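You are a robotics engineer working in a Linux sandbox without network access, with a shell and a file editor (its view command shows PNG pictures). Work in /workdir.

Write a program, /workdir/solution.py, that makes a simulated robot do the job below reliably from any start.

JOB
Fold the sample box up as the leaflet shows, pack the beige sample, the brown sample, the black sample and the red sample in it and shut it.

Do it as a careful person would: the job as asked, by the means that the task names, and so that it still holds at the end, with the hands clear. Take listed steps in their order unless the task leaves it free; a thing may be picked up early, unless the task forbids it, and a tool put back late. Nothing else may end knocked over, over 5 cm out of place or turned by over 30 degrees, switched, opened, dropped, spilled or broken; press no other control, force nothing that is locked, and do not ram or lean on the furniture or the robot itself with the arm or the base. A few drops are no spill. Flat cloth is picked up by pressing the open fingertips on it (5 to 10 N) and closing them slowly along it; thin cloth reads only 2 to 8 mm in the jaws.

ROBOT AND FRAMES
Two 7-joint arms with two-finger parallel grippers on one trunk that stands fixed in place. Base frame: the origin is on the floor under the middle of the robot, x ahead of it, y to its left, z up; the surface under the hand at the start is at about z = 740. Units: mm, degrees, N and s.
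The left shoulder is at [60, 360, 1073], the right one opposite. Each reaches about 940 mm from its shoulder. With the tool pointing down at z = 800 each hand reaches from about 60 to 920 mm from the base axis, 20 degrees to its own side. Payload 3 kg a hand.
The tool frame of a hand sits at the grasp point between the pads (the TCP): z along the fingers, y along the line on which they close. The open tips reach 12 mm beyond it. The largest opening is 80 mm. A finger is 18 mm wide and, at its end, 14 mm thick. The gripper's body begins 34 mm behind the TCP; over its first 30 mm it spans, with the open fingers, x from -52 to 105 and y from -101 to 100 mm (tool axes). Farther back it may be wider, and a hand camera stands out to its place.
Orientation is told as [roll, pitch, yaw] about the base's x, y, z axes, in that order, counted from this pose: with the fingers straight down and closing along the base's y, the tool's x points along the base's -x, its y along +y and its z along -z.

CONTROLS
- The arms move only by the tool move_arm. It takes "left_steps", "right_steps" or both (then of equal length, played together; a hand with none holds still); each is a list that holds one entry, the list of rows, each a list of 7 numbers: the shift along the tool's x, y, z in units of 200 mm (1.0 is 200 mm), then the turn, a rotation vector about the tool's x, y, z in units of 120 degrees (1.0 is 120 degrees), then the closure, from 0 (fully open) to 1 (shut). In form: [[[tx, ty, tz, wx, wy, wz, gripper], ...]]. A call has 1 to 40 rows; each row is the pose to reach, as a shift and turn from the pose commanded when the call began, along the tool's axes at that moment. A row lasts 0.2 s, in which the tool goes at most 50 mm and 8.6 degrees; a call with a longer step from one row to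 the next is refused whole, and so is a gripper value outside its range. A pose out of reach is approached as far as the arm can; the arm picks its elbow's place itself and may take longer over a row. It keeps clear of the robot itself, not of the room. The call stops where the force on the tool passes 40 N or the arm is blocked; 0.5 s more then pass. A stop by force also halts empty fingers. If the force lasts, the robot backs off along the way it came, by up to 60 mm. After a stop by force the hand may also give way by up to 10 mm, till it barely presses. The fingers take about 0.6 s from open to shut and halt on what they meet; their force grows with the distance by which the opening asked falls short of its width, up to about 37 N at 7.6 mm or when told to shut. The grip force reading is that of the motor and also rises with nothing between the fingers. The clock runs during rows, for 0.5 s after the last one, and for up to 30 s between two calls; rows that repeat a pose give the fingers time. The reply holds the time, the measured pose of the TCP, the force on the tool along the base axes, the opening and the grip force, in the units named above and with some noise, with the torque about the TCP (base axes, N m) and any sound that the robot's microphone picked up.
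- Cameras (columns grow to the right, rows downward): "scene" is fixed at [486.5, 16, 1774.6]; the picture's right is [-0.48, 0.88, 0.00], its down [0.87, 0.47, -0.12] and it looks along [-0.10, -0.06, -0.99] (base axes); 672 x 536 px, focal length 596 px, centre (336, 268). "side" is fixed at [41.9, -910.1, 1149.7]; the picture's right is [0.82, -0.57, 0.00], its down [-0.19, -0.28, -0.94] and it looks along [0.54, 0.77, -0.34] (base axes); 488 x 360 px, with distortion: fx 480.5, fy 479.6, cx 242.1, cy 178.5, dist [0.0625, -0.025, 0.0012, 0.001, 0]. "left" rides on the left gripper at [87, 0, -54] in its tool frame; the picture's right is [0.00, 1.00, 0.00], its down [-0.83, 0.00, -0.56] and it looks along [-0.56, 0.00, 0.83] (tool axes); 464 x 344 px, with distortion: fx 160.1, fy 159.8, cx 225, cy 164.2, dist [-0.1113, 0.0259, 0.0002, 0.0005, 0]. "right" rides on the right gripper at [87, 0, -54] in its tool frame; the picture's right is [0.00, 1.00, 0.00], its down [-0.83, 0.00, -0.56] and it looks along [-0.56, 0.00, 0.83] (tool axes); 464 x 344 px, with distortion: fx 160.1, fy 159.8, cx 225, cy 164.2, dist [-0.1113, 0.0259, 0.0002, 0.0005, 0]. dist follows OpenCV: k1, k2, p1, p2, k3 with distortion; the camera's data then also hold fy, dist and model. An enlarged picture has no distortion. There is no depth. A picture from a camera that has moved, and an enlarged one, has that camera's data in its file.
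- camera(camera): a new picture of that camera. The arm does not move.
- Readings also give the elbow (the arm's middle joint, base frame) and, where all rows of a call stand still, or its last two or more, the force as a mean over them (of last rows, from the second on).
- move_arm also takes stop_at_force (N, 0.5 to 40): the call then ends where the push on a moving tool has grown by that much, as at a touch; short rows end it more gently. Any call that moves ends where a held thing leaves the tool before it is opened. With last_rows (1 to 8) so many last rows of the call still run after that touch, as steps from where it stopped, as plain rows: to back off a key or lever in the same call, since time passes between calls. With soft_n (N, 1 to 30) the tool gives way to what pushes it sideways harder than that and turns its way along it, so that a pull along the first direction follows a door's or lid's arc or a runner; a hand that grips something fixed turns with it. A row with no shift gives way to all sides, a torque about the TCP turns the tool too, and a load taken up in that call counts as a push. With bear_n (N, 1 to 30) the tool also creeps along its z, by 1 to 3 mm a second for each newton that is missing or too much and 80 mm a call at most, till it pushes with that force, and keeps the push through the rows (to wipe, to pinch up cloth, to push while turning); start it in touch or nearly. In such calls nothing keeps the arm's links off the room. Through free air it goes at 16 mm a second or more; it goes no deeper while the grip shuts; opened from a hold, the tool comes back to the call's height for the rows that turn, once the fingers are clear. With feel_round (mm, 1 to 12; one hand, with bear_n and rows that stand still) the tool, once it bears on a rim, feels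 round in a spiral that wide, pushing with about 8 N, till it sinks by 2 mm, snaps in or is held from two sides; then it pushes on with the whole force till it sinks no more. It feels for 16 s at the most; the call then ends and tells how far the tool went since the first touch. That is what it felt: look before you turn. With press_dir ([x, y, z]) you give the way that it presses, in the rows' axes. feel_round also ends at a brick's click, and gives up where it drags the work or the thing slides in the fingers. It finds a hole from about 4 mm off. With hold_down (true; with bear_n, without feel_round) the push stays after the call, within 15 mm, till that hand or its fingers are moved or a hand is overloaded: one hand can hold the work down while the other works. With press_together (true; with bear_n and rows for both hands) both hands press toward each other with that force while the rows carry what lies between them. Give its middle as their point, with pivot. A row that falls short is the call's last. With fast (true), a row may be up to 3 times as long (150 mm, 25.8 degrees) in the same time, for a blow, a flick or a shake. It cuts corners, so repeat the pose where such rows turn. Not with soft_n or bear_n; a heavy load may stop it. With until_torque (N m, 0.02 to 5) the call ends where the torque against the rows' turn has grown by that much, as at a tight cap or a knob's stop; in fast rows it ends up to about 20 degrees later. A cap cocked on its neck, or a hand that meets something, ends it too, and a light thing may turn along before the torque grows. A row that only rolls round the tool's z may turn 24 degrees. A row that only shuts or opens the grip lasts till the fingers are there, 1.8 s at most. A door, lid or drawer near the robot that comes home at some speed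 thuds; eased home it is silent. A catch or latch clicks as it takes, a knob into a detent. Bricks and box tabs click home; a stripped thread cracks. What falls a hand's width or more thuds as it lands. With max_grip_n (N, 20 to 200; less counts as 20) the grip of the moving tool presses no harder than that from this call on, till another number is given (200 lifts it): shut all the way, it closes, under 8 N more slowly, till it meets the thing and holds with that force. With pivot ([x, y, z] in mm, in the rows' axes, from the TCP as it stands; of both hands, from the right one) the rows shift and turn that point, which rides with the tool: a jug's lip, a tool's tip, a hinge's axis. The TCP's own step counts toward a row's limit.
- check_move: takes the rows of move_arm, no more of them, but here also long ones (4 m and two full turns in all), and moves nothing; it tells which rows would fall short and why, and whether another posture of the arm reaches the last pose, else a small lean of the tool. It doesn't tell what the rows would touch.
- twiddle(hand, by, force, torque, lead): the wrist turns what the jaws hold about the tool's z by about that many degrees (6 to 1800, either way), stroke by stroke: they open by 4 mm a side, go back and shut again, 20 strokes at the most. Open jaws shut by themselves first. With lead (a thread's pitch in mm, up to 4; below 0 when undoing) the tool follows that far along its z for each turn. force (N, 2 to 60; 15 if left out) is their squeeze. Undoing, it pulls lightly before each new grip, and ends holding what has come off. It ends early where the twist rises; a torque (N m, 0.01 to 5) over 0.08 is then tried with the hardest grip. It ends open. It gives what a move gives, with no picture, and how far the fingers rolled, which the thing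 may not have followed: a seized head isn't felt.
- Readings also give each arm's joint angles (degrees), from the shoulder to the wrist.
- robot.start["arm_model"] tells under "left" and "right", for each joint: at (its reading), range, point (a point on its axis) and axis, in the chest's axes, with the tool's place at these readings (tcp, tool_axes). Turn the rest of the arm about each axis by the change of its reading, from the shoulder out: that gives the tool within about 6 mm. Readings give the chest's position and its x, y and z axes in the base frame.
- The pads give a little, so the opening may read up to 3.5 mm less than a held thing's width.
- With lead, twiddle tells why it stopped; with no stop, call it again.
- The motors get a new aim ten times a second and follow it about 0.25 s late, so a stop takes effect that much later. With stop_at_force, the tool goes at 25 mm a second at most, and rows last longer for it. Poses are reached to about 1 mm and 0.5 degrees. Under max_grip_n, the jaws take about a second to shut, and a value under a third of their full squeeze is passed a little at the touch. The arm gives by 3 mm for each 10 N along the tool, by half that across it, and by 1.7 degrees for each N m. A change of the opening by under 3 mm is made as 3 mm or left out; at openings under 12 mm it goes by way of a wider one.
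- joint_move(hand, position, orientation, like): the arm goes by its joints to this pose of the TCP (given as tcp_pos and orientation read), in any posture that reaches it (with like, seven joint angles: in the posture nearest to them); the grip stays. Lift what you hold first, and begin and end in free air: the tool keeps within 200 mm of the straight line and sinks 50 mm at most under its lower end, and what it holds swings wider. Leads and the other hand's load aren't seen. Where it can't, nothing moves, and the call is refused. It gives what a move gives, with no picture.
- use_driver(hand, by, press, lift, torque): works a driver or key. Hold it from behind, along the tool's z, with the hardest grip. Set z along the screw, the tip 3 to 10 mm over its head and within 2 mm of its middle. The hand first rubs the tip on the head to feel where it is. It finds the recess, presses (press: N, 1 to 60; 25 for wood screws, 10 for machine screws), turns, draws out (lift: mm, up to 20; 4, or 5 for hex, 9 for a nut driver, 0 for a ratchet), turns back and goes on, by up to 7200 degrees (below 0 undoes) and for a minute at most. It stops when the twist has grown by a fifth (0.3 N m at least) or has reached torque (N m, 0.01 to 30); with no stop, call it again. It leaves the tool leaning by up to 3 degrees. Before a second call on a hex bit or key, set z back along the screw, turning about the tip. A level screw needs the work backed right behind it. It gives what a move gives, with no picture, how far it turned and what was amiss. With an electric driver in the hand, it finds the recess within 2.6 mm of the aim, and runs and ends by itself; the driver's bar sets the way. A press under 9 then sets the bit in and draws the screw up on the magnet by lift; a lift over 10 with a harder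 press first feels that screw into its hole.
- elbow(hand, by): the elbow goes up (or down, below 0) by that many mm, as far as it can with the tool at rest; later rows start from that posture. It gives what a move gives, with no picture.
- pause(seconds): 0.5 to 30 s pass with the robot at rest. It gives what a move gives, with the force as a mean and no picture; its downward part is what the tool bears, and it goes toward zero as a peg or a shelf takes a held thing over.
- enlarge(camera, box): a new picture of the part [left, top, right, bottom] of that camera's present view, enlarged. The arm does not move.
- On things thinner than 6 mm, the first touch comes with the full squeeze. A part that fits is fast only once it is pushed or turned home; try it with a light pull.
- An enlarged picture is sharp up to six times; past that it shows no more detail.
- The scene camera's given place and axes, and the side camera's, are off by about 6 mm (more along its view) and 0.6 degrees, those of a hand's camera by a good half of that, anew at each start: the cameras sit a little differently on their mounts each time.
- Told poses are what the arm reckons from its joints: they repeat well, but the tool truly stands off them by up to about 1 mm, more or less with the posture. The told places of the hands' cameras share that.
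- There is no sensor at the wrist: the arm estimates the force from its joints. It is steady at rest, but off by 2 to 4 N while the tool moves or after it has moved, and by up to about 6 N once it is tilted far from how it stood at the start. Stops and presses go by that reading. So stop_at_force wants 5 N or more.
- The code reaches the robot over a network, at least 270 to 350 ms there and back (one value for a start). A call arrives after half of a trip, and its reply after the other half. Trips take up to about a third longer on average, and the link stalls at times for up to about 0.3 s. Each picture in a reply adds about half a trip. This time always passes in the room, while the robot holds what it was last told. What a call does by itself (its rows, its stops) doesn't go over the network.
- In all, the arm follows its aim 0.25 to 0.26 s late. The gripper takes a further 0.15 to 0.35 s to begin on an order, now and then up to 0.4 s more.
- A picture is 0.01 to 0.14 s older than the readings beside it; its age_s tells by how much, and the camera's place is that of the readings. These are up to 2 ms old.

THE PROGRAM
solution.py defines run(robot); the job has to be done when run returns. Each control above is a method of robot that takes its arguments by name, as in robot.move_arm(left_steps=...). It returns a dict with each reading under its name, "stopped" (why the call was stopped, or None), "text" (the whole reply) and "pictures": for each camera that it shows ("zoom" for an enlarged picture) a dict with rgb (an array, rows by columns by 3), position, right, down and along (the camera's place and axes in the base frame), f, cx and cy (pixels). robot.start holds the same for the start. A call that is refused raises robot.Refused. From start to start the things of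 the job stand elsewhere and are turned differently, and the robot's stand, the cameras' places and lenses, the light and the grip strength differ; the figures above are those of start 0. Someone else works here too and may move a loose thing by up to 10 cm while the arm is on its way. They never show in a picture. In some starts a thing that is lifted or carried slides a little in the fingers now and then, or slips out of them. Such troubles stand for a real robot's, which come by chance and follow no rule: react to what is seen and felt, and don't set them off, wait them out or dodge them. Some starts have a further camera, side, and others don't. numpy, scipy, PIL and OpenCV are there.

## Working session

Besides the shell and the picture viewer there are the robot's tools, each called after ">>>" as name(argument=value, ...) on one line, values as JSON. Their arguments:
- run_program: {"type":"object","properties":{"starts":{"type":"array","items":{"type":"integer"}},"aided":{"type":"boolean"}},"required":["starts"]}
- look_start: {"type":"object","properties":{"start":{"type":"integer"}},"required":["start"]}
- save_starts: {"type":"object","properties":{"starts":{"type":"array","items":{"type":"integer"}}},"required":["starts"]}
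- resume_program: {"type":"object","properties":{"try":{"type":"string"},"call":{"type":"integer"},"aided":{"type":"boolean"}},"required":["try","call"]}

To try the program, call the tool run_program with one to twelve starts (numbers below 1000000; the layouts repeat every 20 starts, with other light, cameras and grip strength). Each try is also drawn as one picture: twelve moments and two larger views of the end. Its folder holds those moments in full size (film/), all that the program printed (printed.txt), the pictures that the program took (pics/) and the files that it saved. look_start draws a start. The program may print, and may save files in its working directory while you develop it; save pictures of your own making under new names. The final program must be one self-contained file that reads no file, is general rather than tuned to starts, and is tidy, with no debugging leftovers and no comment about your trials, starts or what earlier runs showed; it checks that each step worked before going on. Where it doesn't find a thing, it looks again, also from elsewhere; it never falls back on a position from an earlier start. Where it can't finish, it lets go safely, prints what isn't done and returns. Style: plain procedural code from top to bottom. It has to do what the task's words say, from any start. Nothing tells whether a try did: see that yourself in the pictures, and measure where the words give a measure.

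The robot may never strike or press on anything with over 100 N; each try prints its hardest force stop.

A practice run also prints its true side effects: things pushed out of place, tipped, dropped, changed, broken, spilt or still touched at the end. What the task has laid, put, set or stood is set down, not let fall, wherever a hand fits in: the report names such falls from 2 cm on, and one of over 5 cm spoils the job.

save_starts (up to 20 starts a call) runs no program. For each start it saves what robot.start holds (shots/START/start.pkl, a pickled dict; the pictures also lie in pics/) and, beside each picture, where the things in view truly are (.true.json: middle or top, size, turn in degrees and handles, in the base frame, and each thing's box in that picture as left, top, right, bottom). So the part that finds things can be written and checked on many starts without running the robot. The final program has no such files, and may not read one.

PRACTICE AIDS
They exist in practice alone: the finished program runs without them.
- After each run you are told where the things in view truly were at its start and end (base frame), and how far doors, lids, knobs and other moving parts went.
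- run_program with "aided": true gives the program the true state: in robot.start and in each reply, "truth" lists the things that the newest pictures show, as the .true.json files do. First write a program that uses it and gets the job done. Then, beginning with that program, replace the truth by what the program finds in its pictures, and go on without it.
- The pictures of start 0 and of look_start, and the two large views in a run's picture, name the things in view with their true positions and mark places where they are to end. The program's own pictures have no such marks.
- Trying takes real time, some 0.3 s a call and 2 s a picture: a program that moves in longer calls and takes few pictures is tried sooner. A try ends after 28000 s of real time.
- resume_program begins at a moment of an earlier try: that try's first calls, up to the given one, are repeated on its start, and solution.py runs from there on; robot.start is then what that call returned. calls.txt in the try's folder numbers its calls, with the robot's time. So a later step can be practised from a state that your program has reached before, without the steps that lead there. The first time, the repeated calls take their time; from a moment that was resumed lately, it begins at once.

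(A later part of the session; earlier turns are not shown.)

```bash
cd /workdir && sed -n 420,760p dev/p3_job.py
```

```text
        raise Hitch("the front wall still lies flat")


def roll_front_wall():
    """Stands the front wall up and curls the strip over it, till the inner wall hangs between the fingers.  The
    finger pushes close to the wall's top at first, so that the narrow strip there folds and forces the ears down.
    A strip that is curled already is straddled instead."""
    if S.bends["inner wall"]:
        move("left", [finger_edge(y, z, 38, 80, 58, 10) for y, z in ((66, 130), (66, 64))], 20, rest=1)
        move("left", [finger_edge(23, 79, 38, 80, 58, 10), finger_edge(51, 57, 38, 44, 58, 10)], 6, rest=1)
    else:
        move("left", [finger_edge(y, z, 25, 70, 58, 10, 14) for y, z in ((150, 125), (150, 62), (118, 66))], 20, rest=1)
        move("left", [finger_edge(y, z, 25, 70, 58, 10, 14) for y, z in ((90, 71), (76, 69), (66, 63), (60, 57))], 6)
        push_through("left", [finger_edge(y, z, 25, 70, 58, 10) for y, z in ((72, 45), (60, 46), (48, 47))], 3, 3)
    push_through("left", [finger_edge(48, 47, 25, 44, 58, 10), finger_edge(43, 40, 12, 44, 58, 10),
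                          finger_edge(42, 25, 0, 44, 58, 10)], 5, 1)
    S.bends["inner wall"] = 65.0
    push_through("left", [finger_edge(50, 16, 0, 34, 52, 5), finger_edge(54, 10, 0, 30, 52, 5)], 3, 1)


def press_tabs_home():
    """Pinches the inner wall against the front wall, which brings the tabs over their slots, and rocks the hand
    if they stick on the floor; then the fingers only guide the walls, while the hand's body presses on their top."""
    def astride(y, height, opening, tilt=0):
        return at([52, y, height], lean(0, tilt, 5), opening)

    for y in (78.3, 79.5, 77, 78.3):
        move("left", astride(76, 10, 0), 3, rest=8, may_stop=True)
        aim_where_it_is("left")
        move("left", shifted("left", opening=0), rest=3, may_stop=True)
        if width("left") > 12.5:
            move("left", astride(76, 12, 0, 10), 1, rest=8, may_stop=True)
            move("left", astride(76, 10, 0), 1, rest=3, may_stop=True)
        if not 6 < width("left") < 12.5:
            raise Hitch(f"the front wall is {width('left'):.0f} mm thick between the fingers")
        S.box[:2] = place([0, tip_of("left")[1] - 78.3, 0], S.box)[:2]
        move("left", astride(78.3, tip_of("left")[2] - 4, 0), 2, may_stop=True)
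        move("left", shifted("left", opening=9), rest=4, may_stop=True)
        move("left", astride(y, tip_of("left")[2] - 11.5, 9), 1.5, rest=3, may_stop=True)
        if S.clicks < 2:
            move("left", astride(78.3, 5, 16), 4, rest=3, may_stop=True)
        if S.clicks >= 2:
            return
    raise Hitch("the tabs were not heard to click")


def lock_front_wall():
    """Rolls the inner wall over the ears and pushes its tabs home."""
    hold_down(ON_BACK)
    swing("left", at([45, 170, 130], lean(0, 0, 6)))
    S.springy |= {"front wall", "wall top", "inner wall", "tab+", "tab-"}
    S.bends.update({"front wall": 50.0, "wall top": 30.0})
    if not S.bends["inner wall"] and front_lies_flat():
        raise_front_wall()
    roll_front_wall()
    try:
        press_tabs_home()
    finally:
        move("left", shifted("left", UP * 5, width("left") + 24), 2, rest=3, may_stop=True)
    move("left", raised("left", 75))
    S.springy = {"back ear+", "back ear-"}
    S.bends.update({"front wall": 89.5, "wall top": 84.0, "inner wall": 95.0, "side+": 89.5, "side-": 89.5,
                    "front ear+": 90.0, "front ear-": 90.0})


def astride_front(tilt, opening=0, above=0):
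    """The right hand across the front wall, with the tray tipped back by tilt."""
    to_far = np.interp(S.box[0], (400, 600), (18, 0))
    hinge = np.array([0, -81.6, CARD / 2])
    tip = [10, 78.3, 9 + 0.35 * to_far + above]
    return at(hinge + turn([1, 0, 0], tilt) @ (tip - hinge), lean(0, -tilt, to_far), opening)


def see_how_it_rests():
    """Looks whether the box rests on its floor or on its lid, and how steeply the other part stands up."""
    withdraw_both()
    swing("left", at([0, 40, 230], lean(-90), 80))
    view = look("left")
    S.bends.update(likeliest_bend(view, ("floor", "back wall"), np.arange(0.0, 61, 2)))
    S.springy = set(PANELS) - LID_PANELS if S.bends["floor"] else LID_PANELS | {"back ear+", "back ear-"}
    locate("left")


def grip_front_wall():
    tilt = S.bends["floor"]
    withdraw_both()
    swing("right", astride_front(tilt, 40, 160), flare=0)
    if not tilt:
        locate("right")
    settle("right", [astride_front(tilt, 40, 60), astride_front(tilt, 40)], 25)
    set_opening("right", 0)
    if not 6 < width("right") < 12.5:
        raise Hitch("the front wall is not between the fingers")


def tip_tray(to):
    """Turns the tray, held by its front wall, about the back wall's hinge."""
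    tilts = np.linspace(S.bends["floor"], to, int(abs(to - S.bends["floor"]) / 6) + 2)
    arc = [astride_front(tilt) for tilt in tilts]
    move("right", arc[1:], 20, rest=1, may_stop=True)
    S.bends["floor"] = tilts[np.argmin([np.linalg.norm(pose[0] - S.aim["right"][0]) for pose in arc])]


def let_tray_go():
    set_opening("right", 40)
    move("right", astride_front(S.bends["floor"], 40, 60))
    move("right", raised("right", 280))
    swing("right", at([40, -380, 280], lean(90), 0))
    see_how_it_rests()


def raise_back_wall():
    """Tips the tray on its back, so that the table bends the back wall up square to the floor.  The crease then
    keeps the tray up at a slant, while the lid lies flat."""
    grip_front_wall()
    tip_tray(90)
    wait(6)
    tip_tray(SLANT + 3)
    let_tray_go()
    if S.bends["floor"] < 24:
        raise Hitch("the tray has sunk back")


def fold_near_wing():
    crease(ON_LID_END, "wing-", -220, lean(-90, 7), 156, 6, 90)


def fold_far_wing():
    crease(ON_LID, "wing+", -243, lean(90, -10), 156, 6, 90)


def fold_flap():
    """The flap is folded less far, so that it will spring against the inner wall and keep the lid shut."""
    crease(ON_LID, "flap", 50, lean(180, 0, 5), 134, 4, 76, lean(180, -10, 5))


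def set_tray_down():
    """Sets the tray back on its floor; the lid rises with it."""
    see_how_it_rests()
    if S.bends["floor"]:
        grip_front_wall()
        tip_tray(6)
        feel("right", astride_front(0), 4, 8)
        S.bends.update({"floor": 0.0, "back wall": SLANT})
        let_tray_go()
    if S.bends["back wall"] < 18:
        raise Hitch("the lid does not stand up")


# ---------------------------------------------------------------- packing and shutting

# Where each sample goes in the tray, with the hand's yaw: three side by side and one across behind them.
SLOTS = {"beige": (-53, 8, 0), "brown": (0, 8, 0), "black": (53, 8, 0), "red": (0, -53, -90)}


def set_in_slot(colour, grip):
    """Carries the held sample low over the table, lifts it over the front wall and sets it down in its slot."""
    frame, _, _, span = grip
    x, y, yaw = SLOTS[colour]
    if at_the_tray(frame):
        way = [raised("left", 70)]
    else:
        start = within([*frame[:2], TABLE], S.box)
        way = [raised("left", 30), at([start[0], max(start[1], 150), 30], lean(frame[2] - S.box[2])),
               at([0, 160, 30], lean(0)), at([0, 145, 70], lean(0))]
    for _ in range(3):
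        before = S.box
        carry(colour, way + [at([0, 40, 70], lean(-90))], span)
        locate("left")
        way = []
        if np.linalg.norm(S.box - before) < 4:
            break
    for nudge in ((0, 0), (0, -3), (0, 3), (3, 0), (-3, 0)):
        carry(colour, [at([x + nudge[0], y + nudge[1], 66], lean(yaw))], span)
        aim_where_it_is("left")
        lower(at([x + nudge[0], y + nudge[1], CARD + GRIP_HEIGHT - 1], lean(yaw)))
        if tip_of("left")[2] < CARD + GRIP_HEIGHT + 7:
            break
    else:
        raise Hitch("the sample finds no room in the box")
    check_hold(colour, span)
    S.samples[colour] = np.array([*place(tip_of("left"), S.box)[:2], S.box[2] + yaw + 90])
    set_opening("left", 73)
    S.packed.append(colour)
    move("left", raised("left", 110))


def pack(colour):
    """Takes a sample by its ends and packs it; after a hitch, a sample that is still held is set down."""
    grip = take(colour, True)
    if grip is None:
        park(colour)
        grip = take(colour, True)
    if grip is None:
        raise Hitch("there is no room to take the sample by its ends")
    try:
        set_in_slot(colour, grip)
    except Hitch:
        if S.aim["left"][2] < 1:
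            move("left", raised("left", 75))
            put_aside(colour, grip)
        raise


def on_lid(wall, lid, radius):
    """Y and height of a point on the outside of the lid, with the back wall and the lid bent by these angles."""
    both = wall + lid
    return (-81.6 - 47 * cos(wall) - radius * cos(both) - CARD / 2 * sin(both),
            CARD / 2 + 47 * sin(wall) + radius * sin(both) - CARD / 2 * cos(both))


def from_behind(y, height, tilt):
    """The right hand's closed fingers, leaning back, with the front corner of their tips at y and height."""
    return at([0, y - 9 * cos(tilt), height - 9 * sin(tilt)], lean(90, -tilt))


def from_front(y, height, tilt):
    """The left hand's closed fingers, leaning forward, with the rear corner of their tips at y and height."""
    return at([0, y + 9 * cos(tilt), height - 9 * sin(tilt)], lean(-90, tilt))


def behind_lid(steps):
    return [from_behind(*on_lid(wall, lid, radius), tilt) for wall, lid, radius, tilt in steps]


def stand_back_wall():
    """The right fingertips push the lid upright by its end, then go down behind it and push by its hinge:
    there the wall has to follow."""
    move("right", raised("right", 280))
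    swing("right", from_behind(-370, 280, 40))
    settle("right", [from_behind(y, z, 40) for y, z in ((-330, 140), (-300, 62), (-280, 62))], 30)
    move("right", behind_lid([(36, 4, 130, 40), (50, 15, 125, 40), (62, 18, 125, 40), (72, 22, 125, 40)])
         + [from_behind(-96, 112, 40), from_behind(-118, 54, 40)], 12)
    move("right", [from_behind(y, height, 40) for y, height in ((-105, 59), (-93, 64), (-76, 67))], 6, rest=1)


def shut_lid():
    """The right hand swings the lid over; the left steadies the tray, then tucks the flap inside."""
    swing("left", at([0, 60, 190], lean(-90)))
    locate("left")
    settle("left", [from_front(75, 95, 35), from_front(75, 62, 35)])
    move("left", from_front(75, 49, 35), 2, rest=1)
    stand_back_wall()
    move("right", behind_lid([(89, 35, 35, 35), (89, 48, 50, 30), (89, 58, 65, 25), (89, 63, 72, 25)]), 8, rest=1)
    move("left", [from_front(88, 62, 35), from_front(105, 80, 25)], 10)
    move("right", behind_lid([(89, 68, 76, 25)]), 8, rest=1)
    move("left", [from_front(y, z, 25) for y, z in ((90, 82), (75, 80), (66, 76))], 6, rest=1)
    move_both([from_front(y, z, 25) for y, z in ((67, 66), (68, 58), (71, 58))],
              behind_lid([(89, 73, 78, 25), (89, 79, 80, 25), (89, 84, 81, 25)]), 4, rest=1)
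    move("left", [from_front(88, 62, 25), from_front(150, 90, 25)], 10)
    feel("right", behind_lid([(90, 87, 82, 20), (90, 97, 84, 15)]), 4, 25)
    pressed = tip_of("right")[2]
    wait(8)
    move("right", raised("right", 80), 15)
    settle("right", at([0, -60, 200], lean(90)))
    S.bends.update({"back wall": 88.0, "lid": 92.0, "flap": 88.0})
    wait(5)
    settle("left", at([0, 170, 130], lean(-90)))
    S.bends.update(likeliest_bend(locate("left"), ["lid"], np.arange(30.0, 97, 2)))
    if pressed > 54 or S.bends["lid"] < 85:
        raise Hitch("the lid is not down")


# ---------------------------------------------------------------- the job

def get_ready():
    views = attempt("find the blank", survey)
    attempt("measure the blank", calibrate_cameras)
    map_table(views)
    look_for_samples(COLOURS, views)
    S.work = work_place()
    swing("right", at([480, -400, 200], lean(0), 0, BASE))
    clear_the_way()
    attempt("slide the blank to its place", slide_blank)


def fold_sides():
    for end in "+-":
        attempt("fold a side up", fold_side, end)


def fold_ears():
    for hand, name in (("right", "back ear-"), ("right", "back ear+"), ("left", "front ear+"), ("left", "front ear-")):
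        attempt(f"fold a {name[:-1]} in", fold_ear, hand, name)


def fold_front():
    attempt("straighten the sides", straighten_sides)
    attempt("lock the front wall", lock_front_wall)


def fold_back():
    attempt("raise the back wall", raise_back_wall)


def fold_lid():
    attempt("fold the near wing", fold_near_wing)
    attempt("fold the far wing", fold_far_wing)
    attempt("fold the flap", fold_flap)
    attempt("set the tray down", set_tray_down)


def pack_samples():
    for colour in COLOURS:
        attempt(f"pack the {colour} sample", pack, colour)


def shut():
    attempt("shut the lid", shut_lid)


STEPS = [("laying the blank out", get_ready), ("folding the sides", fold_sides), ("folding the ears", fold_ears),
         ("locking the front wall", fold_front), ("raising the back wall", fold_back),
         ("folding the wings and the flap", fold_lid), ("packing the samples", pack_samples),
         ("shutting the lid", shut)]


def begin(robot):
    S.robot, S.reading = robot, robot.start
    S.aim = {hand: measured(hand) for hand in HANDS}
    S.camera_error = {hand: np.zeros(6) for hand in HANDS}
    S.box, S.to_edge = np.array([500.0, 0.0, 0.0]), np.ones(MAP.shape[:2])
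    S.bends, S.springy = dict.fromkeys(PANELS, 0.0), set()
    S.holds, S.samples, S.packed, S.clicks = {}, {}, [], 0


def run(robot):
    begin(robot)
    for index, (_, step) in enumerate(STEPS):
        try:
            step()
        except (GiveUp, Hitch, robot.Refused) as trouble:
            print(f"Stopped: {trouble}.  Not done: {', '.join(name for name, _ in STEPS[index:])}.")
            break
    else:
        print("The box is folded, packed and shut.")
    withdraw_both()
```

```bash
cd /workdir && cat dev/p2_vision.py dev/p2b_things.py
```

```text
# ---------------------------------------------------------------- pictures

FOCAL, CENTRE, VIEW_SIZE = 160.0, np.array([250.0, 180.0]), (500, 290)
CARD_WARMTH = 0.36      # log(red / blue) of the card, over that of the table
CARD_BLOOM = 0.45       # pixels by which the bright card looks larger than it is


def project(view, points, error=None):
    """Pixels of base-frame points; error is the camera's shift and turn off its told place."""
    error = S.camera_error[view.hand] if error is None else error
    seen = ((points - view.position) @ view.axes.T - error[:3]) @ turn(error[3:], 1.0)
    return CENTRE + FOCAL * seen[..., :2] / np.maximum(seen[..., 2:], 5.0)


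def on_table(eye, points):
    """Where the lines of sight through these points meet the plane of the table."""
    return eye + (points - eye) * (eye[2] - TABLE) / np.maximum(eye[2] - points[..., 2:], 20)


def pick(image, pixels):
    pixels = pixels.astype(np.float32)
    return cv2.remap(image, pixels[..., 0], pixels[..., 1], cv2.INTER_LINEAR)


def paint(mask, pixels, value=1):
    cv2.fillConvexPoly(mask, cv2.convexHull(np.round(pixels * 8).astype(np.int32)), value, shift=3)


def hand_parts(pose, holding):
    """The corners of boxes that enclose a hand: both fingers and what they hold first, then the body, camera
    and wrist."""
    position, axes, opening = pose
    inner = opening / 2 - 3
    boxes = [((-13, 13), (s * inner, s * (inner + 26)), (-34, 15)) for s in (1, -1)]
    if holding:
        boxes.append(((-28, 28), (-inner, inner), (-8, 22)))
    boxes += [((-35, 35), (-105, 105), (-160, -32)), ((-55, 108), (-20, 20), (-115, -32)),
              ((-70, 70), (-70, 70), (-330, -160))]
    return [np.array(np.meshgrid(*box)).reshape(3, -1).T @ axes.T + position for box in boxes]


def make_view(hand, picture, reading, holding=False):
    """A hand's picture without distortion, as log colours, with the hands masked out."""
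    lens = np.array([[picture["f"], 0, picture["cx"]], [0, picture.get("fy", picture["f"]), picture["cy"]], [0, 0, 1]])
    ideal = np.array([[FOCAL, 0, CENTRE[0]], [0, FOCAL, CENTRE[1]], [0, 0, 1]])
    pixels = cv2.initUndistortRectifyMap(lens, np.array(picture.get("dist", [0.0] * 5), float), None, ideal,
                                         VIEW_SIZE, cv2.CV_32FC2)[0]
    rgb = np.asarray(picture["rgb"], np.float32)
    view = SimpleNamespace(hand=hand, position=np.array(picture["position"], float),
                           axes=np.array([picture[k] for k in ("right", "down", "along")], float),
                           colour=np.log(pick(rgb, pixels) + 8))
    view.warmth = view.colour[..., 0] - view.colour[..., 2]
    valid = (pick(np.ones(rgb.shape[:2], np.float32), pixels) > 0.99).astype(np.uint8)
    for other in HANDS:
        for part in hand_parts(measured(other, reading), holding and other == hand)[:-3 if other == hand else None]:
            paint(valid, project(view, part), 0)
    view.valid = cv2.erode(valid, np.ones((5, 5), np.uint8), borderValue=0).astype(np.float32)
    return view


def look(hand):
    reply = S.robot.camera(camera=hand)
    return make_view(hand, reply["pictures"][hand], S.reading, width(hand) > S.aim[hand][2] + 30)


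def chroma(colour):
    return colour[..., :1] - colour[..., 1:]


def table_tint(views):
    """The commonest chroma in the middle of the table, as one camera shows it."""
    patch = grid(np.arange(540, 700, 4), np.arange(-480, 400, 4), TABLE)
    found = []
    for view in views:
        pixels = project(view, patch)
        found.append(chroma(pick(view.colour, pixels))[pick(view.valid, pixels) > 0.99])
    found = np.vstack(found)
    found = found[found[:, 1] < np.percentile(found[:, 1], 20) + CARD_WARMTH / 3]
    return np.median(found, 0)


def cardness(view):
    """+1 where the picture shows card, -1 where it shows something cooler, 0 where it shows nothing."""
    return np.clip((view.warmth - S.tint[view.hand][1]) / CARD_WARMTH * 4 - 1.8, -1, 1) * view.valid


# ---------------------------------------------------------------- finding the box

def rim_points(outline):
    """Points along an outline and their outward normals."""
    points, normals = [], []
    for a, b in zip(outline, outline[1:] + outline[:1]):
        a, b = np.array([*a, 0.0]), np.array([*b, 0.0])
        length = np.linalg.norm(b - a)
        for share in np.linspace(0, 1, int(length / 5) + 3)[1:-1]:
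            points.append(a + share * (b - a))
            normals.append(np.cross(b - a, UP) / length)
    return np.array(points), np.array(normals)


RIMS = {name: rim_points(panel[3]) for name, panel in PANELS.items()}
CORNERS = {name: np.array([(x, y, z) for x, y in panel[3] for z in (-CARD / 2, CARD / 2)])
           for name, panel in PANELS.items()}


def panel_frames(frame, bends):
    """For each panel, the turn and shift that take it from the flat blank to its place."""
    frames = {None: (turn(UP, frame[2]), np.array([frame[0], frame[1], TABLE + CARD / 2]))}
    for name, (parent, hinge, way, _) in PANELS.items():
        axes, origin = frames[parent]
        if bends.get(name):
            bent = turn([way[1], -way[0], 0], bends[name])
            hinge = np.array([*hinge, 0.0])
            axes, origin = axes @ bent, origin + axes @ (hinge - bent @ hinge)
        frames[name] = axes, origin
    return frames


def silhouette(view, frame, bends, names=PANELS):
    mask = np.zeros(VIEW_SIZE[::-1], np.uint8)
    frames = panel_frames(frame, bends)
    for name in names:
        paint(mask, project(view, CORNERS[name] @ frames[name][0].T + frames[name][1]))
    return mask.astype(np.float32)


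def match_outline(view, frame, bends, reach, springy=()):
    """Pairs points on the box's expected outline with the edges of card seen within reach of them.
    The springy panels, whose angles are only roughly known, take no part, and beyond the table's edge
    the outline need not show."""
    frames = panel_frames(frame, bends)
    mask = silhouette(view, frame, bends)
    valid = view.valid * (1 - cv2.dilate(silhouette(view, frame, bends, springy), np.ones((7, 7))))
    steps = np.arange(-reach - 1.5, reach + 1.6, 0.25)
    matches, expected = [], 0
    for name, (points, normals) in RIMS.items():
        axes, origin = frames[name]
        sight = (view.position - origin) @ axes - points
        points = points - np.outer(np.sign(sight[:, 2]) * np.sign((sight * normals).sum(1)), UP) * CARD / 2
        pixels = project(view, points @ axes.T + origin)
        along = project(view, (points + np.cross(UP, normals)) @ axes.T + origin) - pixels
        out = along[:, ::-1] * [1, -1] / (np.linalg.norm(along, axis=1, keepdims=True) + 1e-9)
        ends = pixels[:, None] + out[:, None] * np.array([[-3], [3]])
        sides = pick(mask, ends)
        out *= np.sign(sides[:, :1] - sides[:, 1:])
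        usable = (np.abs(sides[:, 0] - sides[:, 1]) > 0.9) & (pick(valid, ends).min(1) > 0.99)
        usable &= pick(mask, pixels[:, None] + 1.5 * out[:, None])[:, 0] < 0.7
        if not usable.any():
            continue
        points, pixels, out = points[usable], pixels[usable], out[usable]
        line = pixels[:, None] + out[:, None] * steps[:, None]
        profile = cv2.blur(pick(view.warmth, line), (5, 1))
        drop = (profile[:, :-8] - profile[:, 8:]) * (pick(view.valid, line)[:, 4:-4] > 0.99)
        drop *= drop == cv2.dilate(drop, np.ones((1, 7)))
        offsets = steps[4:-4][(drop * (1 - 0.3 * np.abs(steps[4:-4]) / reach)).argmax(1)]
        found = (drop.max(1) > CARD_WARMTH / 5) & (np.abs(offsets) <= reach)
        backdrop = on_table(view.position, points @ axes.T + origin)
        expected += (found | (room(S.to_edge, backdrop) > 0)).sum()
        matches.append((name, points[found], (pixels + out * (offsets[:, None] - CARD_BLOOM))[found], out[found]))
    return matches, expected


def fit_box(views, frame, cameras=(), reaches=(9, 5, 3, 2.5)):
    """Fits the box's place, and the errors of the named cameras, to the outlines in the views."""
    start = np.r_[frame, np.zeros(6 * len(cameras))]
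    doubt = np.r_[5, 5, 1.5, [2, 2, 4, 0.2, 0.2, 0.2] * len(cameras)]

    def misses(values):
        frames, errors = panel_frames(values[:3], S.bends), dict(zip(cameras, values[3:].reshape(-1, 6)))
        result = [(values - start) / doubt * 0.6]
        for view, (matches, _) in zip(views, matched):
            if matches:
                points = np.vstack([p @ frames[name][0].T + frames[name][1] for name, p, _, _ in matches])
                seen, out = (np.vstack([match[k] for match in matches]) for k in (2, 3))
                result.append(((project(view, points, errors.get(view.hand)) - seen) * out).sum(1))
        return np.concatenate(result)

    values = start
    for reach in reaches:
        matched = [match_outline(view, values[:3], S.bends, reach, S.springy) for view in views]
        values = least_squares(misses, values, loss="cauchy", f_scale=reach / 4, x_scale=doubt, max_nfev=12).x
        S.camera_error.update(zip(cameras, values[3:].reshape(-1, 6)))
    hits = int((np.abs(misses(values)[len(values):]) < 1.8).sum())
    expected = sum(count for _, count in matched)
    return SimpleNamespace(frame=values[:3], hits=hits, expected=expected, share=hits / max(1, expected))


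def search_box(view, frame, span, yaws):
    """The place within span of the given one where the box's outline fits the card in the view best."""
    step, shifts = 4.0, int(span / 4)
    near = grid(*[np.arange(-110, 111) * step] * 2) + [frame[0], frame[1], TABLE]
    wide = grid(*[np.arange(-110 - shifts, 111 + shifts) * step] * 2) + [frame[0], frame[1], TABLE]
    seen = pick(cardness(view), project(view, wide))
    best = -np.inf, frame
    for yaw in yaws:
        frames = panel_frames((frame[0], frame[1], yaw), S.bends)
        shape = np.zeros(near.shape[:2], np.uint8)
        for name in PANELS:
            cast = on_table(view.position, CORNERS[name] @ frames[name][0].T + frames[name][1])
            paint(shape, (cast - near[0, 0])[:, 1::-1] / step)
        shape = shape.astype(np.float32)
        score = cv2.matchTemplate(seen, shape - cv2.GaussianBlur(shape, (0, 0), 4), cv2.TM_CCORR)
        i, j = np.unravel_index(score.argmax(), score.shape)
        if score[i, j] > best[0]:
            best = score[i, j], np.array([frame[0] + (i - shifts) * step, frame[1] + (j - shifts) * step, yaw])
    return best[1]


def locate(hand):
    """Looks where the box is now, and returns the view.  While it is held down, its steady panels may be
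    out of sight."""
    view = look(hand)
    fit = fit_box([view], S.box)
    if S.holds and fit.expected < 30:
        return view
    if fit.share < 0.8:
        other = fit_box([view], search_box(view, S.box, 130, S.box[2] + np.arange(-39, 40, 3)))
        if other.hits > 1.2 * fit.hits and other.share > fit.share:
            fit = other
    if fit.hits < 20 or fit.share < 0.5:
        raise Lost("the box was not seen clearly")
    S.box = fit.frame
    return view


def locate_from_above():
    """Searches a wider stretch of the table for the box, from high up."""
    move("left", raised("left", 300))
    swing("left", at([np.clip(S.box[0], 450, 600), S.box[1] + 60, 300], lean(-90), S.aim["left"][2], BASE))
    view = look("left")
    fit = fit_box([view], search_box(view, S.box, 200, S.box[2] + np.arange(-45, 46, 3)))
    if fit.hits > 30 and fit.share > 0.5:
        S.box = fit.frame


def still_out(view, name, *parents):
    """Whether card is seen over the table where a panel would be if it and these parents were not folded."""
    axes, origin = panel_frames(S.box, {**S.bends, **dict.fromkeys((name, *parents), 0)})[name]
    low, high = CORNERS[name].min(0), CORNERS[name].max(0)
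    shares = np.linspace(0.15, 0.85, 12)
    points = (low + grid(shares, shares, 0.5) * (high - low)) @ axes.T + origin
    pixels = project(view, points)
    telling = (pick(view.valid - cv2.dilate(silhouette(view, S.box, S.bends), np.ones((7, 7))), pixels) > 0.99)
    telling &= room(S.to_edge, on_table(view.position, points)) > 0
    return telling.sum() > 10 and pick(cardness(view), pixels)[telling].mean() > -0.2


def likeliest_bend(view, names, angles):
    """Which of these panels is bent, and by which of these angles: the choice with which most of the expected
    outline is really seen."""
    def support(bends):
        matches, expected = match_outline(view, S.box, {**S.bends, **bends}, 2)
        return 2 * sum(len(match[1]) for match in matches) - expected
    return max(({**dict.fromkeys(names, 0.0), name: angle} for name in names for angle in angles), key=support)


# ---------------------------------------------------------------- finding the samples and the free table

# Each sample's top against the table: its log brightness, the root of its redness, and the spread of that.
LOOKS = {"beige": (0.2, 0.33, 0.07), "brown": (-0.45, 0.44, 0.08),
         "black": (-0.5, 0.11, 0.1), "red": (-0.45, 0.85, 0.17)}
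WAYS = [(axis, way) for axis in (0, 1) for way in (1, -1)]


def band(image, axis, first, last):
    """Each pixel's mean over the pixels from first to last steps further along an axis."""
    steps = np.arange(-np.ceil(max(abs(first), abs(last))), np.ceil(max(abs(first), abs(last))) + 1)
    kernel = np.clip(np.minimum(steps - min(first, last), max(first, last) - steps) + 1, 0, 1)
    kernel = (kernel / kernel.sum()).astype(np.float32)
    return cv2.filter2D(image, -1, kernel[:, None] if axis == 0 else kernel[None], borderType=cv2.BORDER_CONSTANT)


def outer_edges(view, ticks, frame):
    """For each way out of a block that stands square to the frame: where its outline may run, and where
    the view can tell.  A side that faces the camera ends at its foot, any other at its top."""
    eye, step, slopes, valid = within(view.position, frame), ticks[1] - ticks[0], [], []
    for height in (0.5, SAMPLE[2] - 0.5):
        pixels = project(view, place(grid(ticks, ticks, height), frame))
        colour = pick(view.colour, pixels)
        slopes.append([np.sqrt(cv2.Sobel(colour, -1, axis, 1 - axis) ** 2 @ np.ones(3, np.float32)) / 8
                       for axis in (0, 1)])
        valid.append(pick(view.valid, pixels))
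    edges = {}
    for axis, way in WAYS:
        facing = np.expand_dims(way * (eye[axis] - ticks) > 0, 1 - axis)
        slope, seen = np.where(facing, slopes[0][axis], slopes[1][axis]), np.where(facing, *valid)
        beyond = band(slope, axis, 3 * way, 6 * way)
        crest = slope / (cv2.dilate(slope, np.ones((5, 1) if axis == 0 else (1, 5))) + 1e-4)
        sharp = np.clip((slope - beyond - 0.01) / (beyond + 0.025), 0, 1) * crest ** 2 * seen
        if step < 2:
            sharp = 0.77 * cv2.dilate(sharp, np.ones((3, 1) if axis == 0 else (1, 3)))
        edges[axis, way] = 1.5 * band(sharp, axis, -1.6 / step, 1.6 / step), seen
    return edges


def find_samples(views, middle, span, step):
    """Blocks of a sample's size within span of middle, the most likely first."""
    ticks = np.arange(-int(span / step), int(span / step) + 1) * step
    found = []
    for yaw in np.arange(0, 90, 2.5 * step):
        frame = (*middle, yaw)
        edges = [outer_edges(view, ticks, frame) for view in views]
        edges = {key: sum(e[key][0] for e in edges) / np.maximum(sum(e[key][1] for e in edges), 1) for key in WAYS}
        for size, quarter in ((SAMPLE[:2], 0), (SAMPLE[1::-1], 90)):
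            score = 1
            for axis, way in WAYS:
                run, out = 0.42 * size[1 - axis] / step, way * (size[axis] / 2 - 0.7) / step
                score = score * band(band(edges[axis, way], 1 - axis, -run, run), axis, out, out)
            for i, j in np.argwhere((score == cv2.dilate(score, np.ones((15, 15)))) & (score > 0.02)):
                found.append((score[i, j], np.array([*place([ticks[i], ticks[j], 0], frame)[:2], yaw + quarter])))
    samples = []
    for score, frame in sorted(found, key=lambda item: -item[0]):
        if all(np.linalg.norm(frame[:2] - other.frame[:2]) > 40 for other in samples):
            samples.append(SimpleNamespace(frame=frame, score=score, colour=top_colour(views, frame)))
    return samples


def top_colour(views, frame):
    """Brightness, redness and warmth of a sample's top, against the table's."""
    top = place(grid(np.linspace(-27, 27, 10), np.linspace(-17, 17, 7), SAMPLE[2]), frame)
    around = place(grid(np.linspace(-80, 80, 12), np.linspace(-70, 70, 12)), frame)
    found = []
    for view in views:
        colours = [pick(view.colour, project(view, points))[pick(view.valid, project(view, points)) > 0.99]
                   for points in (top, around)]
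        if len(colours[0]) > top[..., 0].size / 2:
            found.append([np.percentile(colours[0][:, 1], 30) - np.median(colours[1][:, 1]),
                          *(np.median(chroma(colours[0]), 0) - S.tint[view.hand])])
    return np.mean(found, 0) if found else np.zeros(3)


CELL = 4.0
MAP = grid(np.arange(150, 1050, CELL), np.arange(-750, 600, CELL), TABLE)


def disc(radius):
    return cv2.getStructuringElement(cv2.MORPH_ELLIPSE, (2 * int(radius / CELL) + 1,) * 2)


def map_table(views):
    """Finds the table top as the smooth stretch of its tint round the blank, and the leaflet as the
    large gap in that stretch."""
    blank = np.zeros(MAP.shape[:2], np.uint8)
    for name, (axes, origin) in list(panel_frames(S.box, {}).items())[1:]:
        paint(blank, (CORNERS[name] @ axes.T + origin - MAP[0, 0])[:, 1::-1] / CELL)
    blank, bare = cv2.dilate(blank, disc(24)), np.zeros_like(blank)
    for view in views:
        colour = cv2.GaussianBlur(view.colour, (0, 0), 1)
        slope = np.hypot(cv2.Sobel(colour, -1, 1, 0), cv2.Sobel(colour, -1, 0, 1)).max(2) / 8
        plain = (slope < 0.04) & (np.abs(cv2.blur(chroma(colour), (3, 3)) - S.tint[view.hand]) < [0.055, 0.08]).all(2)
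        plain = (pick(plain * view.valid, project(view, MAP)) > 0.5).astype(np.uint8)
        count, labels, stats, _ = cv2.connectedComponentsWithStats(cv2.morphologyEx(plain, cv2.MORPH_OPEN, disc(8)))
        for label in range(1, count):
            if stats[label, cv2.CC_STAT_AREA] * CELL ** 2 > 150 ** 2 and blank[labels == label].any():
                bare[labels == label] = 1
    if not bare.any():
        raise GiveUp("the table top was not found")
    top = np.zeros_like(bare)
    paint(top, np.argwhere(cv2.morphologyEx(bare, cv2.MORPH_OPEN, disc(24)))[:, ::-1])
    hidden = cv2.morphologyEx(top & ~(bare | blank) & 1, cv2.MORPH_OPEN, disc(16))
    _, labels, stats, _ = cv2.connectedComponentsWithStats(hidden)
    behind = MAP[..., 0] > S.box[0] + 100
    sizes = np.bincount(labels[behind & (labels > 0)], minlength=1)
    leaflet = (labels == sizes.argmax()) & (labels > 0)
    S.to_edge = cv2.distanceTransform(top, cv2.DIST_L2, 5) * CELL
    S.to_leaflet = cv2.distanceTransform((~leaflet).astype(np.uint8), cv2.DIST_L2, 5) * CELL


def room(distances, points):
    """Looks points of the base frame up in one of the table's distance maps."""
    cells = np.round((np.asarray(points)[..., :2] - MAP[0, 0, :2]) / CELL).astype(int)
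    cells = np.clip(cells, 0, np.array(distances.shape) - 1)
    return distances[cells[..., 0], cells[..., 1]]


def see_samples(views, middle, span, step):
    """Notes where the samples that aren't packed yet lie, as far as the views show; returns their colours."""
    found = [sample for sample in find_samples(views, middle, span, step)
             if sample.score > 0.15 and room(S.to_edge, sample.frame) > 0 and room(S.to_leaflet, sample.frame) > 0]
    wanted = [colour for colour in COLOURS if colour not in S.packed]
    costs = np.full((len(wanted), len(found) + len(wanted)), 12.0)
    for i, colour in enumerate(wanted):
        brightness, redness, spread = LOOKS[colour]
        for j, sample in enumerate(found):
            moved = np.linalg.norm(sample.frame[:2] - S.samples[colour][:2]) if colour in S.samples else 0
            costs[i, j] = (((sample.colour[0] - brightness) / 0.35) ** 2 + min(moved / 30, 2) + 0.8 / sample.score
                           + ((np.sqrt(max(sample.colour[1], 0)) - redness) / spread) ** 2 - 2)
            if any(np.linalg.norm(sample.frame[:2] - S.samples[other][:2]) < 20 for other in S.packed):
                costs[i, j] = 99
    seen = {wanted[i]: found[j].frame for i, j in zip(*linear_sum_assignment(costs)) if j < len(found)}
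    S.samples.update(seen)
    return set(seen)
```

```bash
cd /workdir && cat dev/hook.py; cat /tmp/ed.py
```

```text
# ======== development hook (not part of the final program)
import pickle,sys,gzip,base64,traceback,re
np.set_printoptions(precision=1,suppress=True,linewidth=250)
D=SimpleNamespace(n=0,truth={},things=[],views=0,last=None,saw=set())
NM={'side+':'left side','side-':'right side','front ear+':'left front ear','front ear-':'right front ear','back ear+':'left back ear','back ear-':'right back ear','front wall':'front wall','wall top':'wall top','inner wall':'inner wall','back wall':'back wall','lid':'lid','flap':'lid flap','wing+':'left lid wing','wing-':'right lid wing'}
SH={'side+':'sF','side-':'sN','front ear+':'efF','front ear-':'efN','back ear+':'ebF','back ear-':'ebN','front wall':'fw','wall top':'top','inner wall':'in','back wall':'bw','lid':'lid','flap':'flap','wing+':'wF','wing-':'wN'}
def log(*a):
    with open('log.txt','a') as f: f.write(re.sub(r' +',' ',' '.join(map(str,a))).replace('[ ','[')+'\n')
_print=print
def print(*a): _print(*a); log('PRINT',*a)
def tb(k): return D.truth.get('sample box '+NM[k],{}).get('now')
def truebox():
    b=D.truth.get('sample box')
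    if b is None: return None
    fr=np.array([*b['centre'][:2],wrap(b['yaw']-180)]); A=[(0,0)]; B=[b['centre'][:2]]
    flat=lambda *ks: all(abs(tb(k) or 0)<1 for k in ks)
    P={'side+':(86.6,0),'side-':(-86.6,0),'front wall':(0,81.6),'back wall':(0,-81.6)}
    up=b['centre'][2]>746
    if up: A,B,P=[],[],{'back wall':(0,-81.6)}
    if flat('back wall') or up: P['lid']=(0,-128.6)
    if flat('back wall','lid') or up: P['flap']=(0,-281.7)
    if flat('front wall') and not up: P['wall top']=(0,128.5)
    for k,p in P.items():
        t=D.truth.get('sample box '+NM[k])
        if t and t['name'] in D.saw: A.append(p); B.append(t['pivot'][:2])
    if up and len(A)<2: return None
    if not up and (len(A)<4 or 'sample box' not in D.saw): return fr
    A,B=np.array(A,float),np.array(B,float); a,b=A-A.mean(0),B-B.mean(0); th=np.degrees(np.arctan2((a[:,0]*b[:,1]-a[:,1]*b[:,0]).sum(),(a*b).sum()))
    return np.r_[B.mean(0)-turn(UP,th)[:2,:2]@A.mean(0),th]
class Proxy:
    def __init__(s,r): s.r=r; s.start=r.start; s.Refused=r.Refused; s.note(r.start)
    def note(s,r):
        if r.get('truth'):
            D.things=r['truth']; D.saw={t['name'] for t in D.things}
            for t in r['truth']: D.truth[t['name']]=t
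    def __getattr__(s,name):
        def call(**kw):
            st=[f for f in traceback.extract_stack()[:-1] if f.name not in('move','play','move_both','feel','settle','set_opening','look','swing','wait','<lambda>','lower','carry','push_through')][-1]
            try: r=getattr(s.r,name)(**kw)
            except s.Refused as e: log('REFUSED',name,st.name,e); raise
            D.n+=1; s.note(r)
            if name=='camera': D.last=r['pictures'][kw['camera']]; return r
            hs=[h for h in HANDS if h+'_steps' in kw or kw.get('hand')==h]
            o=f"[{D.n}] {st.name}:{st.lineno}{'' if name=='move_arm' else ' '+name[:5]} {r.get('clock')}"; Rz=turn(UP,S.box[2])
            for h in hs:
                p,R,w=measured(h,r); o+=f" {h[0].upper()}{within(p+12*R[:,2],S.box)} F{np.round(np.array(r[h+'_ft_force'])@Rz).astype(int)} w{w}"
                if name=='joint_move': o+=f" q{np.round(r[h+'_joint angles']).astype(int)}"
            for h in HANDS:
                if h not in hs and (h in S.holds or not hs): o+=f" {h[0]}F{np.round(np.array(r[h+'_ft_force'])@Rz).astype(int)}"
            A={k:tb(k) for k in NM if tb(k) is not None}; old=getattr(D,'A',{})
            o+=' | '+' '.join(f'{SH[k]}={v:.0f}' for k,v in A.items() if abs(v-old.get(k,0))>1.5); D.A={k:v if abs(v-old.get(k,0))>1.5 else old.get(k,0) for k,v in A.items()}
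            t=truebox()
            if 'sample box' in D.saw and D.truth['sample box']['centre'][2]>743: o+=' tilt=%.0f'%np.degrees(np.arcsin(min(1,(D.truth['sample box']['centre'][2]-741.3)/81.6)))
            if t is not None and 'sample box' in D.saw and np.abs(t-S.box).max()>1.5: o+=f' box{t-S.box}'
            extra=[l for l in r['text'].split('\n') if not l.startswith(('clock','left_','right_','chest','left joints','right joints','stops so far')) and l!=r['stopped'] and 'its own' not in l]
            sp=re.sub(r'stopped in row |the force on the tool |; the comm.*|\(the read.*?\)','',r['stopped'] or '').replace('changed by as much as was asked','touch')
            log(o,('| '+sp) if sp else '',*extra)
            with open('joints.txt','a') as f: f.write(' '.join(map(str,[D.n]+[v for h in HANDS for k in ('_tcp_pos','_orientation','_joint angles','_elbow') for v in r[h+k]]))+'\n')
            return r
        return call
_look,_locate,_see,_fit=look,locate,see_samples,fit_box
def look(hand):
    v=_look(hand)
    with open('views.pkl','ab') as f: pickle.dump(dict(n=D.n,hand=hand,picture=D.last,reading={k:x for k,x in S.reading.items() if k not in('pictures','truth','text')},box=S.box.copy(),bends=dict(S.bends),springy=set(S.springy),error=dict(S.camera_error),tint=getattr(S,'tint',None),things=D.things,true=truebox(),true_bends={k:tb(k) for k in NM},by=traceback.extract_stack()[-3].name),f)
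    return v
def fit_box(*a,**k):
    f=_fit(*a,**k); D.fits.append(f); return f
D.fits=[]
def locate(hand):
    D.fits=[]
    try: return _locate(hand)
    finally:
        t=truebox(); log(f'[{D.n}] LOC {hand[0]} {S.box} err',None if t is None else S.box-t,*[f'hits {f.hits} {f.share:.2f}' for f in D.fits])
_lb,_so=likeliest_bend,still_out
def likeliest_bend(v,n,a):
    r=_lb(v,n,a); log(f'BEND {r} true {tb(n[-1])} z',D.truth['sample box']['centre'][2]); return r
def still_out(v,n,*a):
    r=_so(v,n,*a)
    if r: log(f'OUT {n} true {tb(n)}')
    return r
def see_samples(*a):
    r=_see(*a); T=[t for t in D.things if t['name']=='sample']; o=[]
    for c in sorted(r):
        f=S.samples[c]; t=min(T,key=lambda t:np.linalg.norm(t['centre'][:2]-f[:2])) if T else None
        o.append(f'{c}{np.round(f).astype(int)}'+(f" e{np.r_[f[:2]-t['centre'][:2],wrap(f[2]-t['yaw'],-90,180)]}" if t and np.linalg.norm(t['centre'][:2]-f[:2])<40 else ''))
    log(f'[{D.n}] SEE',*o); return r
def staged(i,step):
    def go():
        log(f'==== stage {i} call {D.n}'); pickle.dump({k:v for k,v in vars(S).items() if k not in('robot','reading')},open(f'state{i}.pkl','wb'))
        if FIRST<=i<=LAST: step()
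        if i==0 and FIRST==0: log('work',S.work,'cam',*[np.array2string(S.camera_error[h],precision=2) for h in HANDS])
        if i==LAST: raise StopIteration
    return go
STEPS=[(n,staged(i,s)) for i,(n,s) in enumerate(STEPS)]
_begin,_run=begin,run
def begin(robot):
    _begin(robot)
    if STATE: vars(S).update(pickle.loads(gzip.decompress(base64.b64decode(STATE))))
    for h,sp in S.holds.items(): S.holds[h]=[o for o in (ON_FRONT,ON_BACK,ON_LID,ON_LID_END) if o.point[1]==(sp.y if hasattr(sp,'y') else sp.point[1])][0]
def run(robot):
    try: _run(Proxy(robot))
    except StopIteration: pickle.dump({k:v for k,v in vars(S).items() if k not in('robot','reading')},open(f'state{LAST+1}.pkl','wb')); log(f'==== stage {LAST+1} call {D.n}')
    except Exception: log(traceback.format_exc()); raise
def sub(p, *pairs):
    p='/workdir/dev/'+p; s=open(p).read()
    for a,b in zip(pairs[::2],pairs[1::2]):
        assert s.count(a)==1,(s.count(a),a)
        s=s.replace(a,b)
    open(p,'w').write(s)
```

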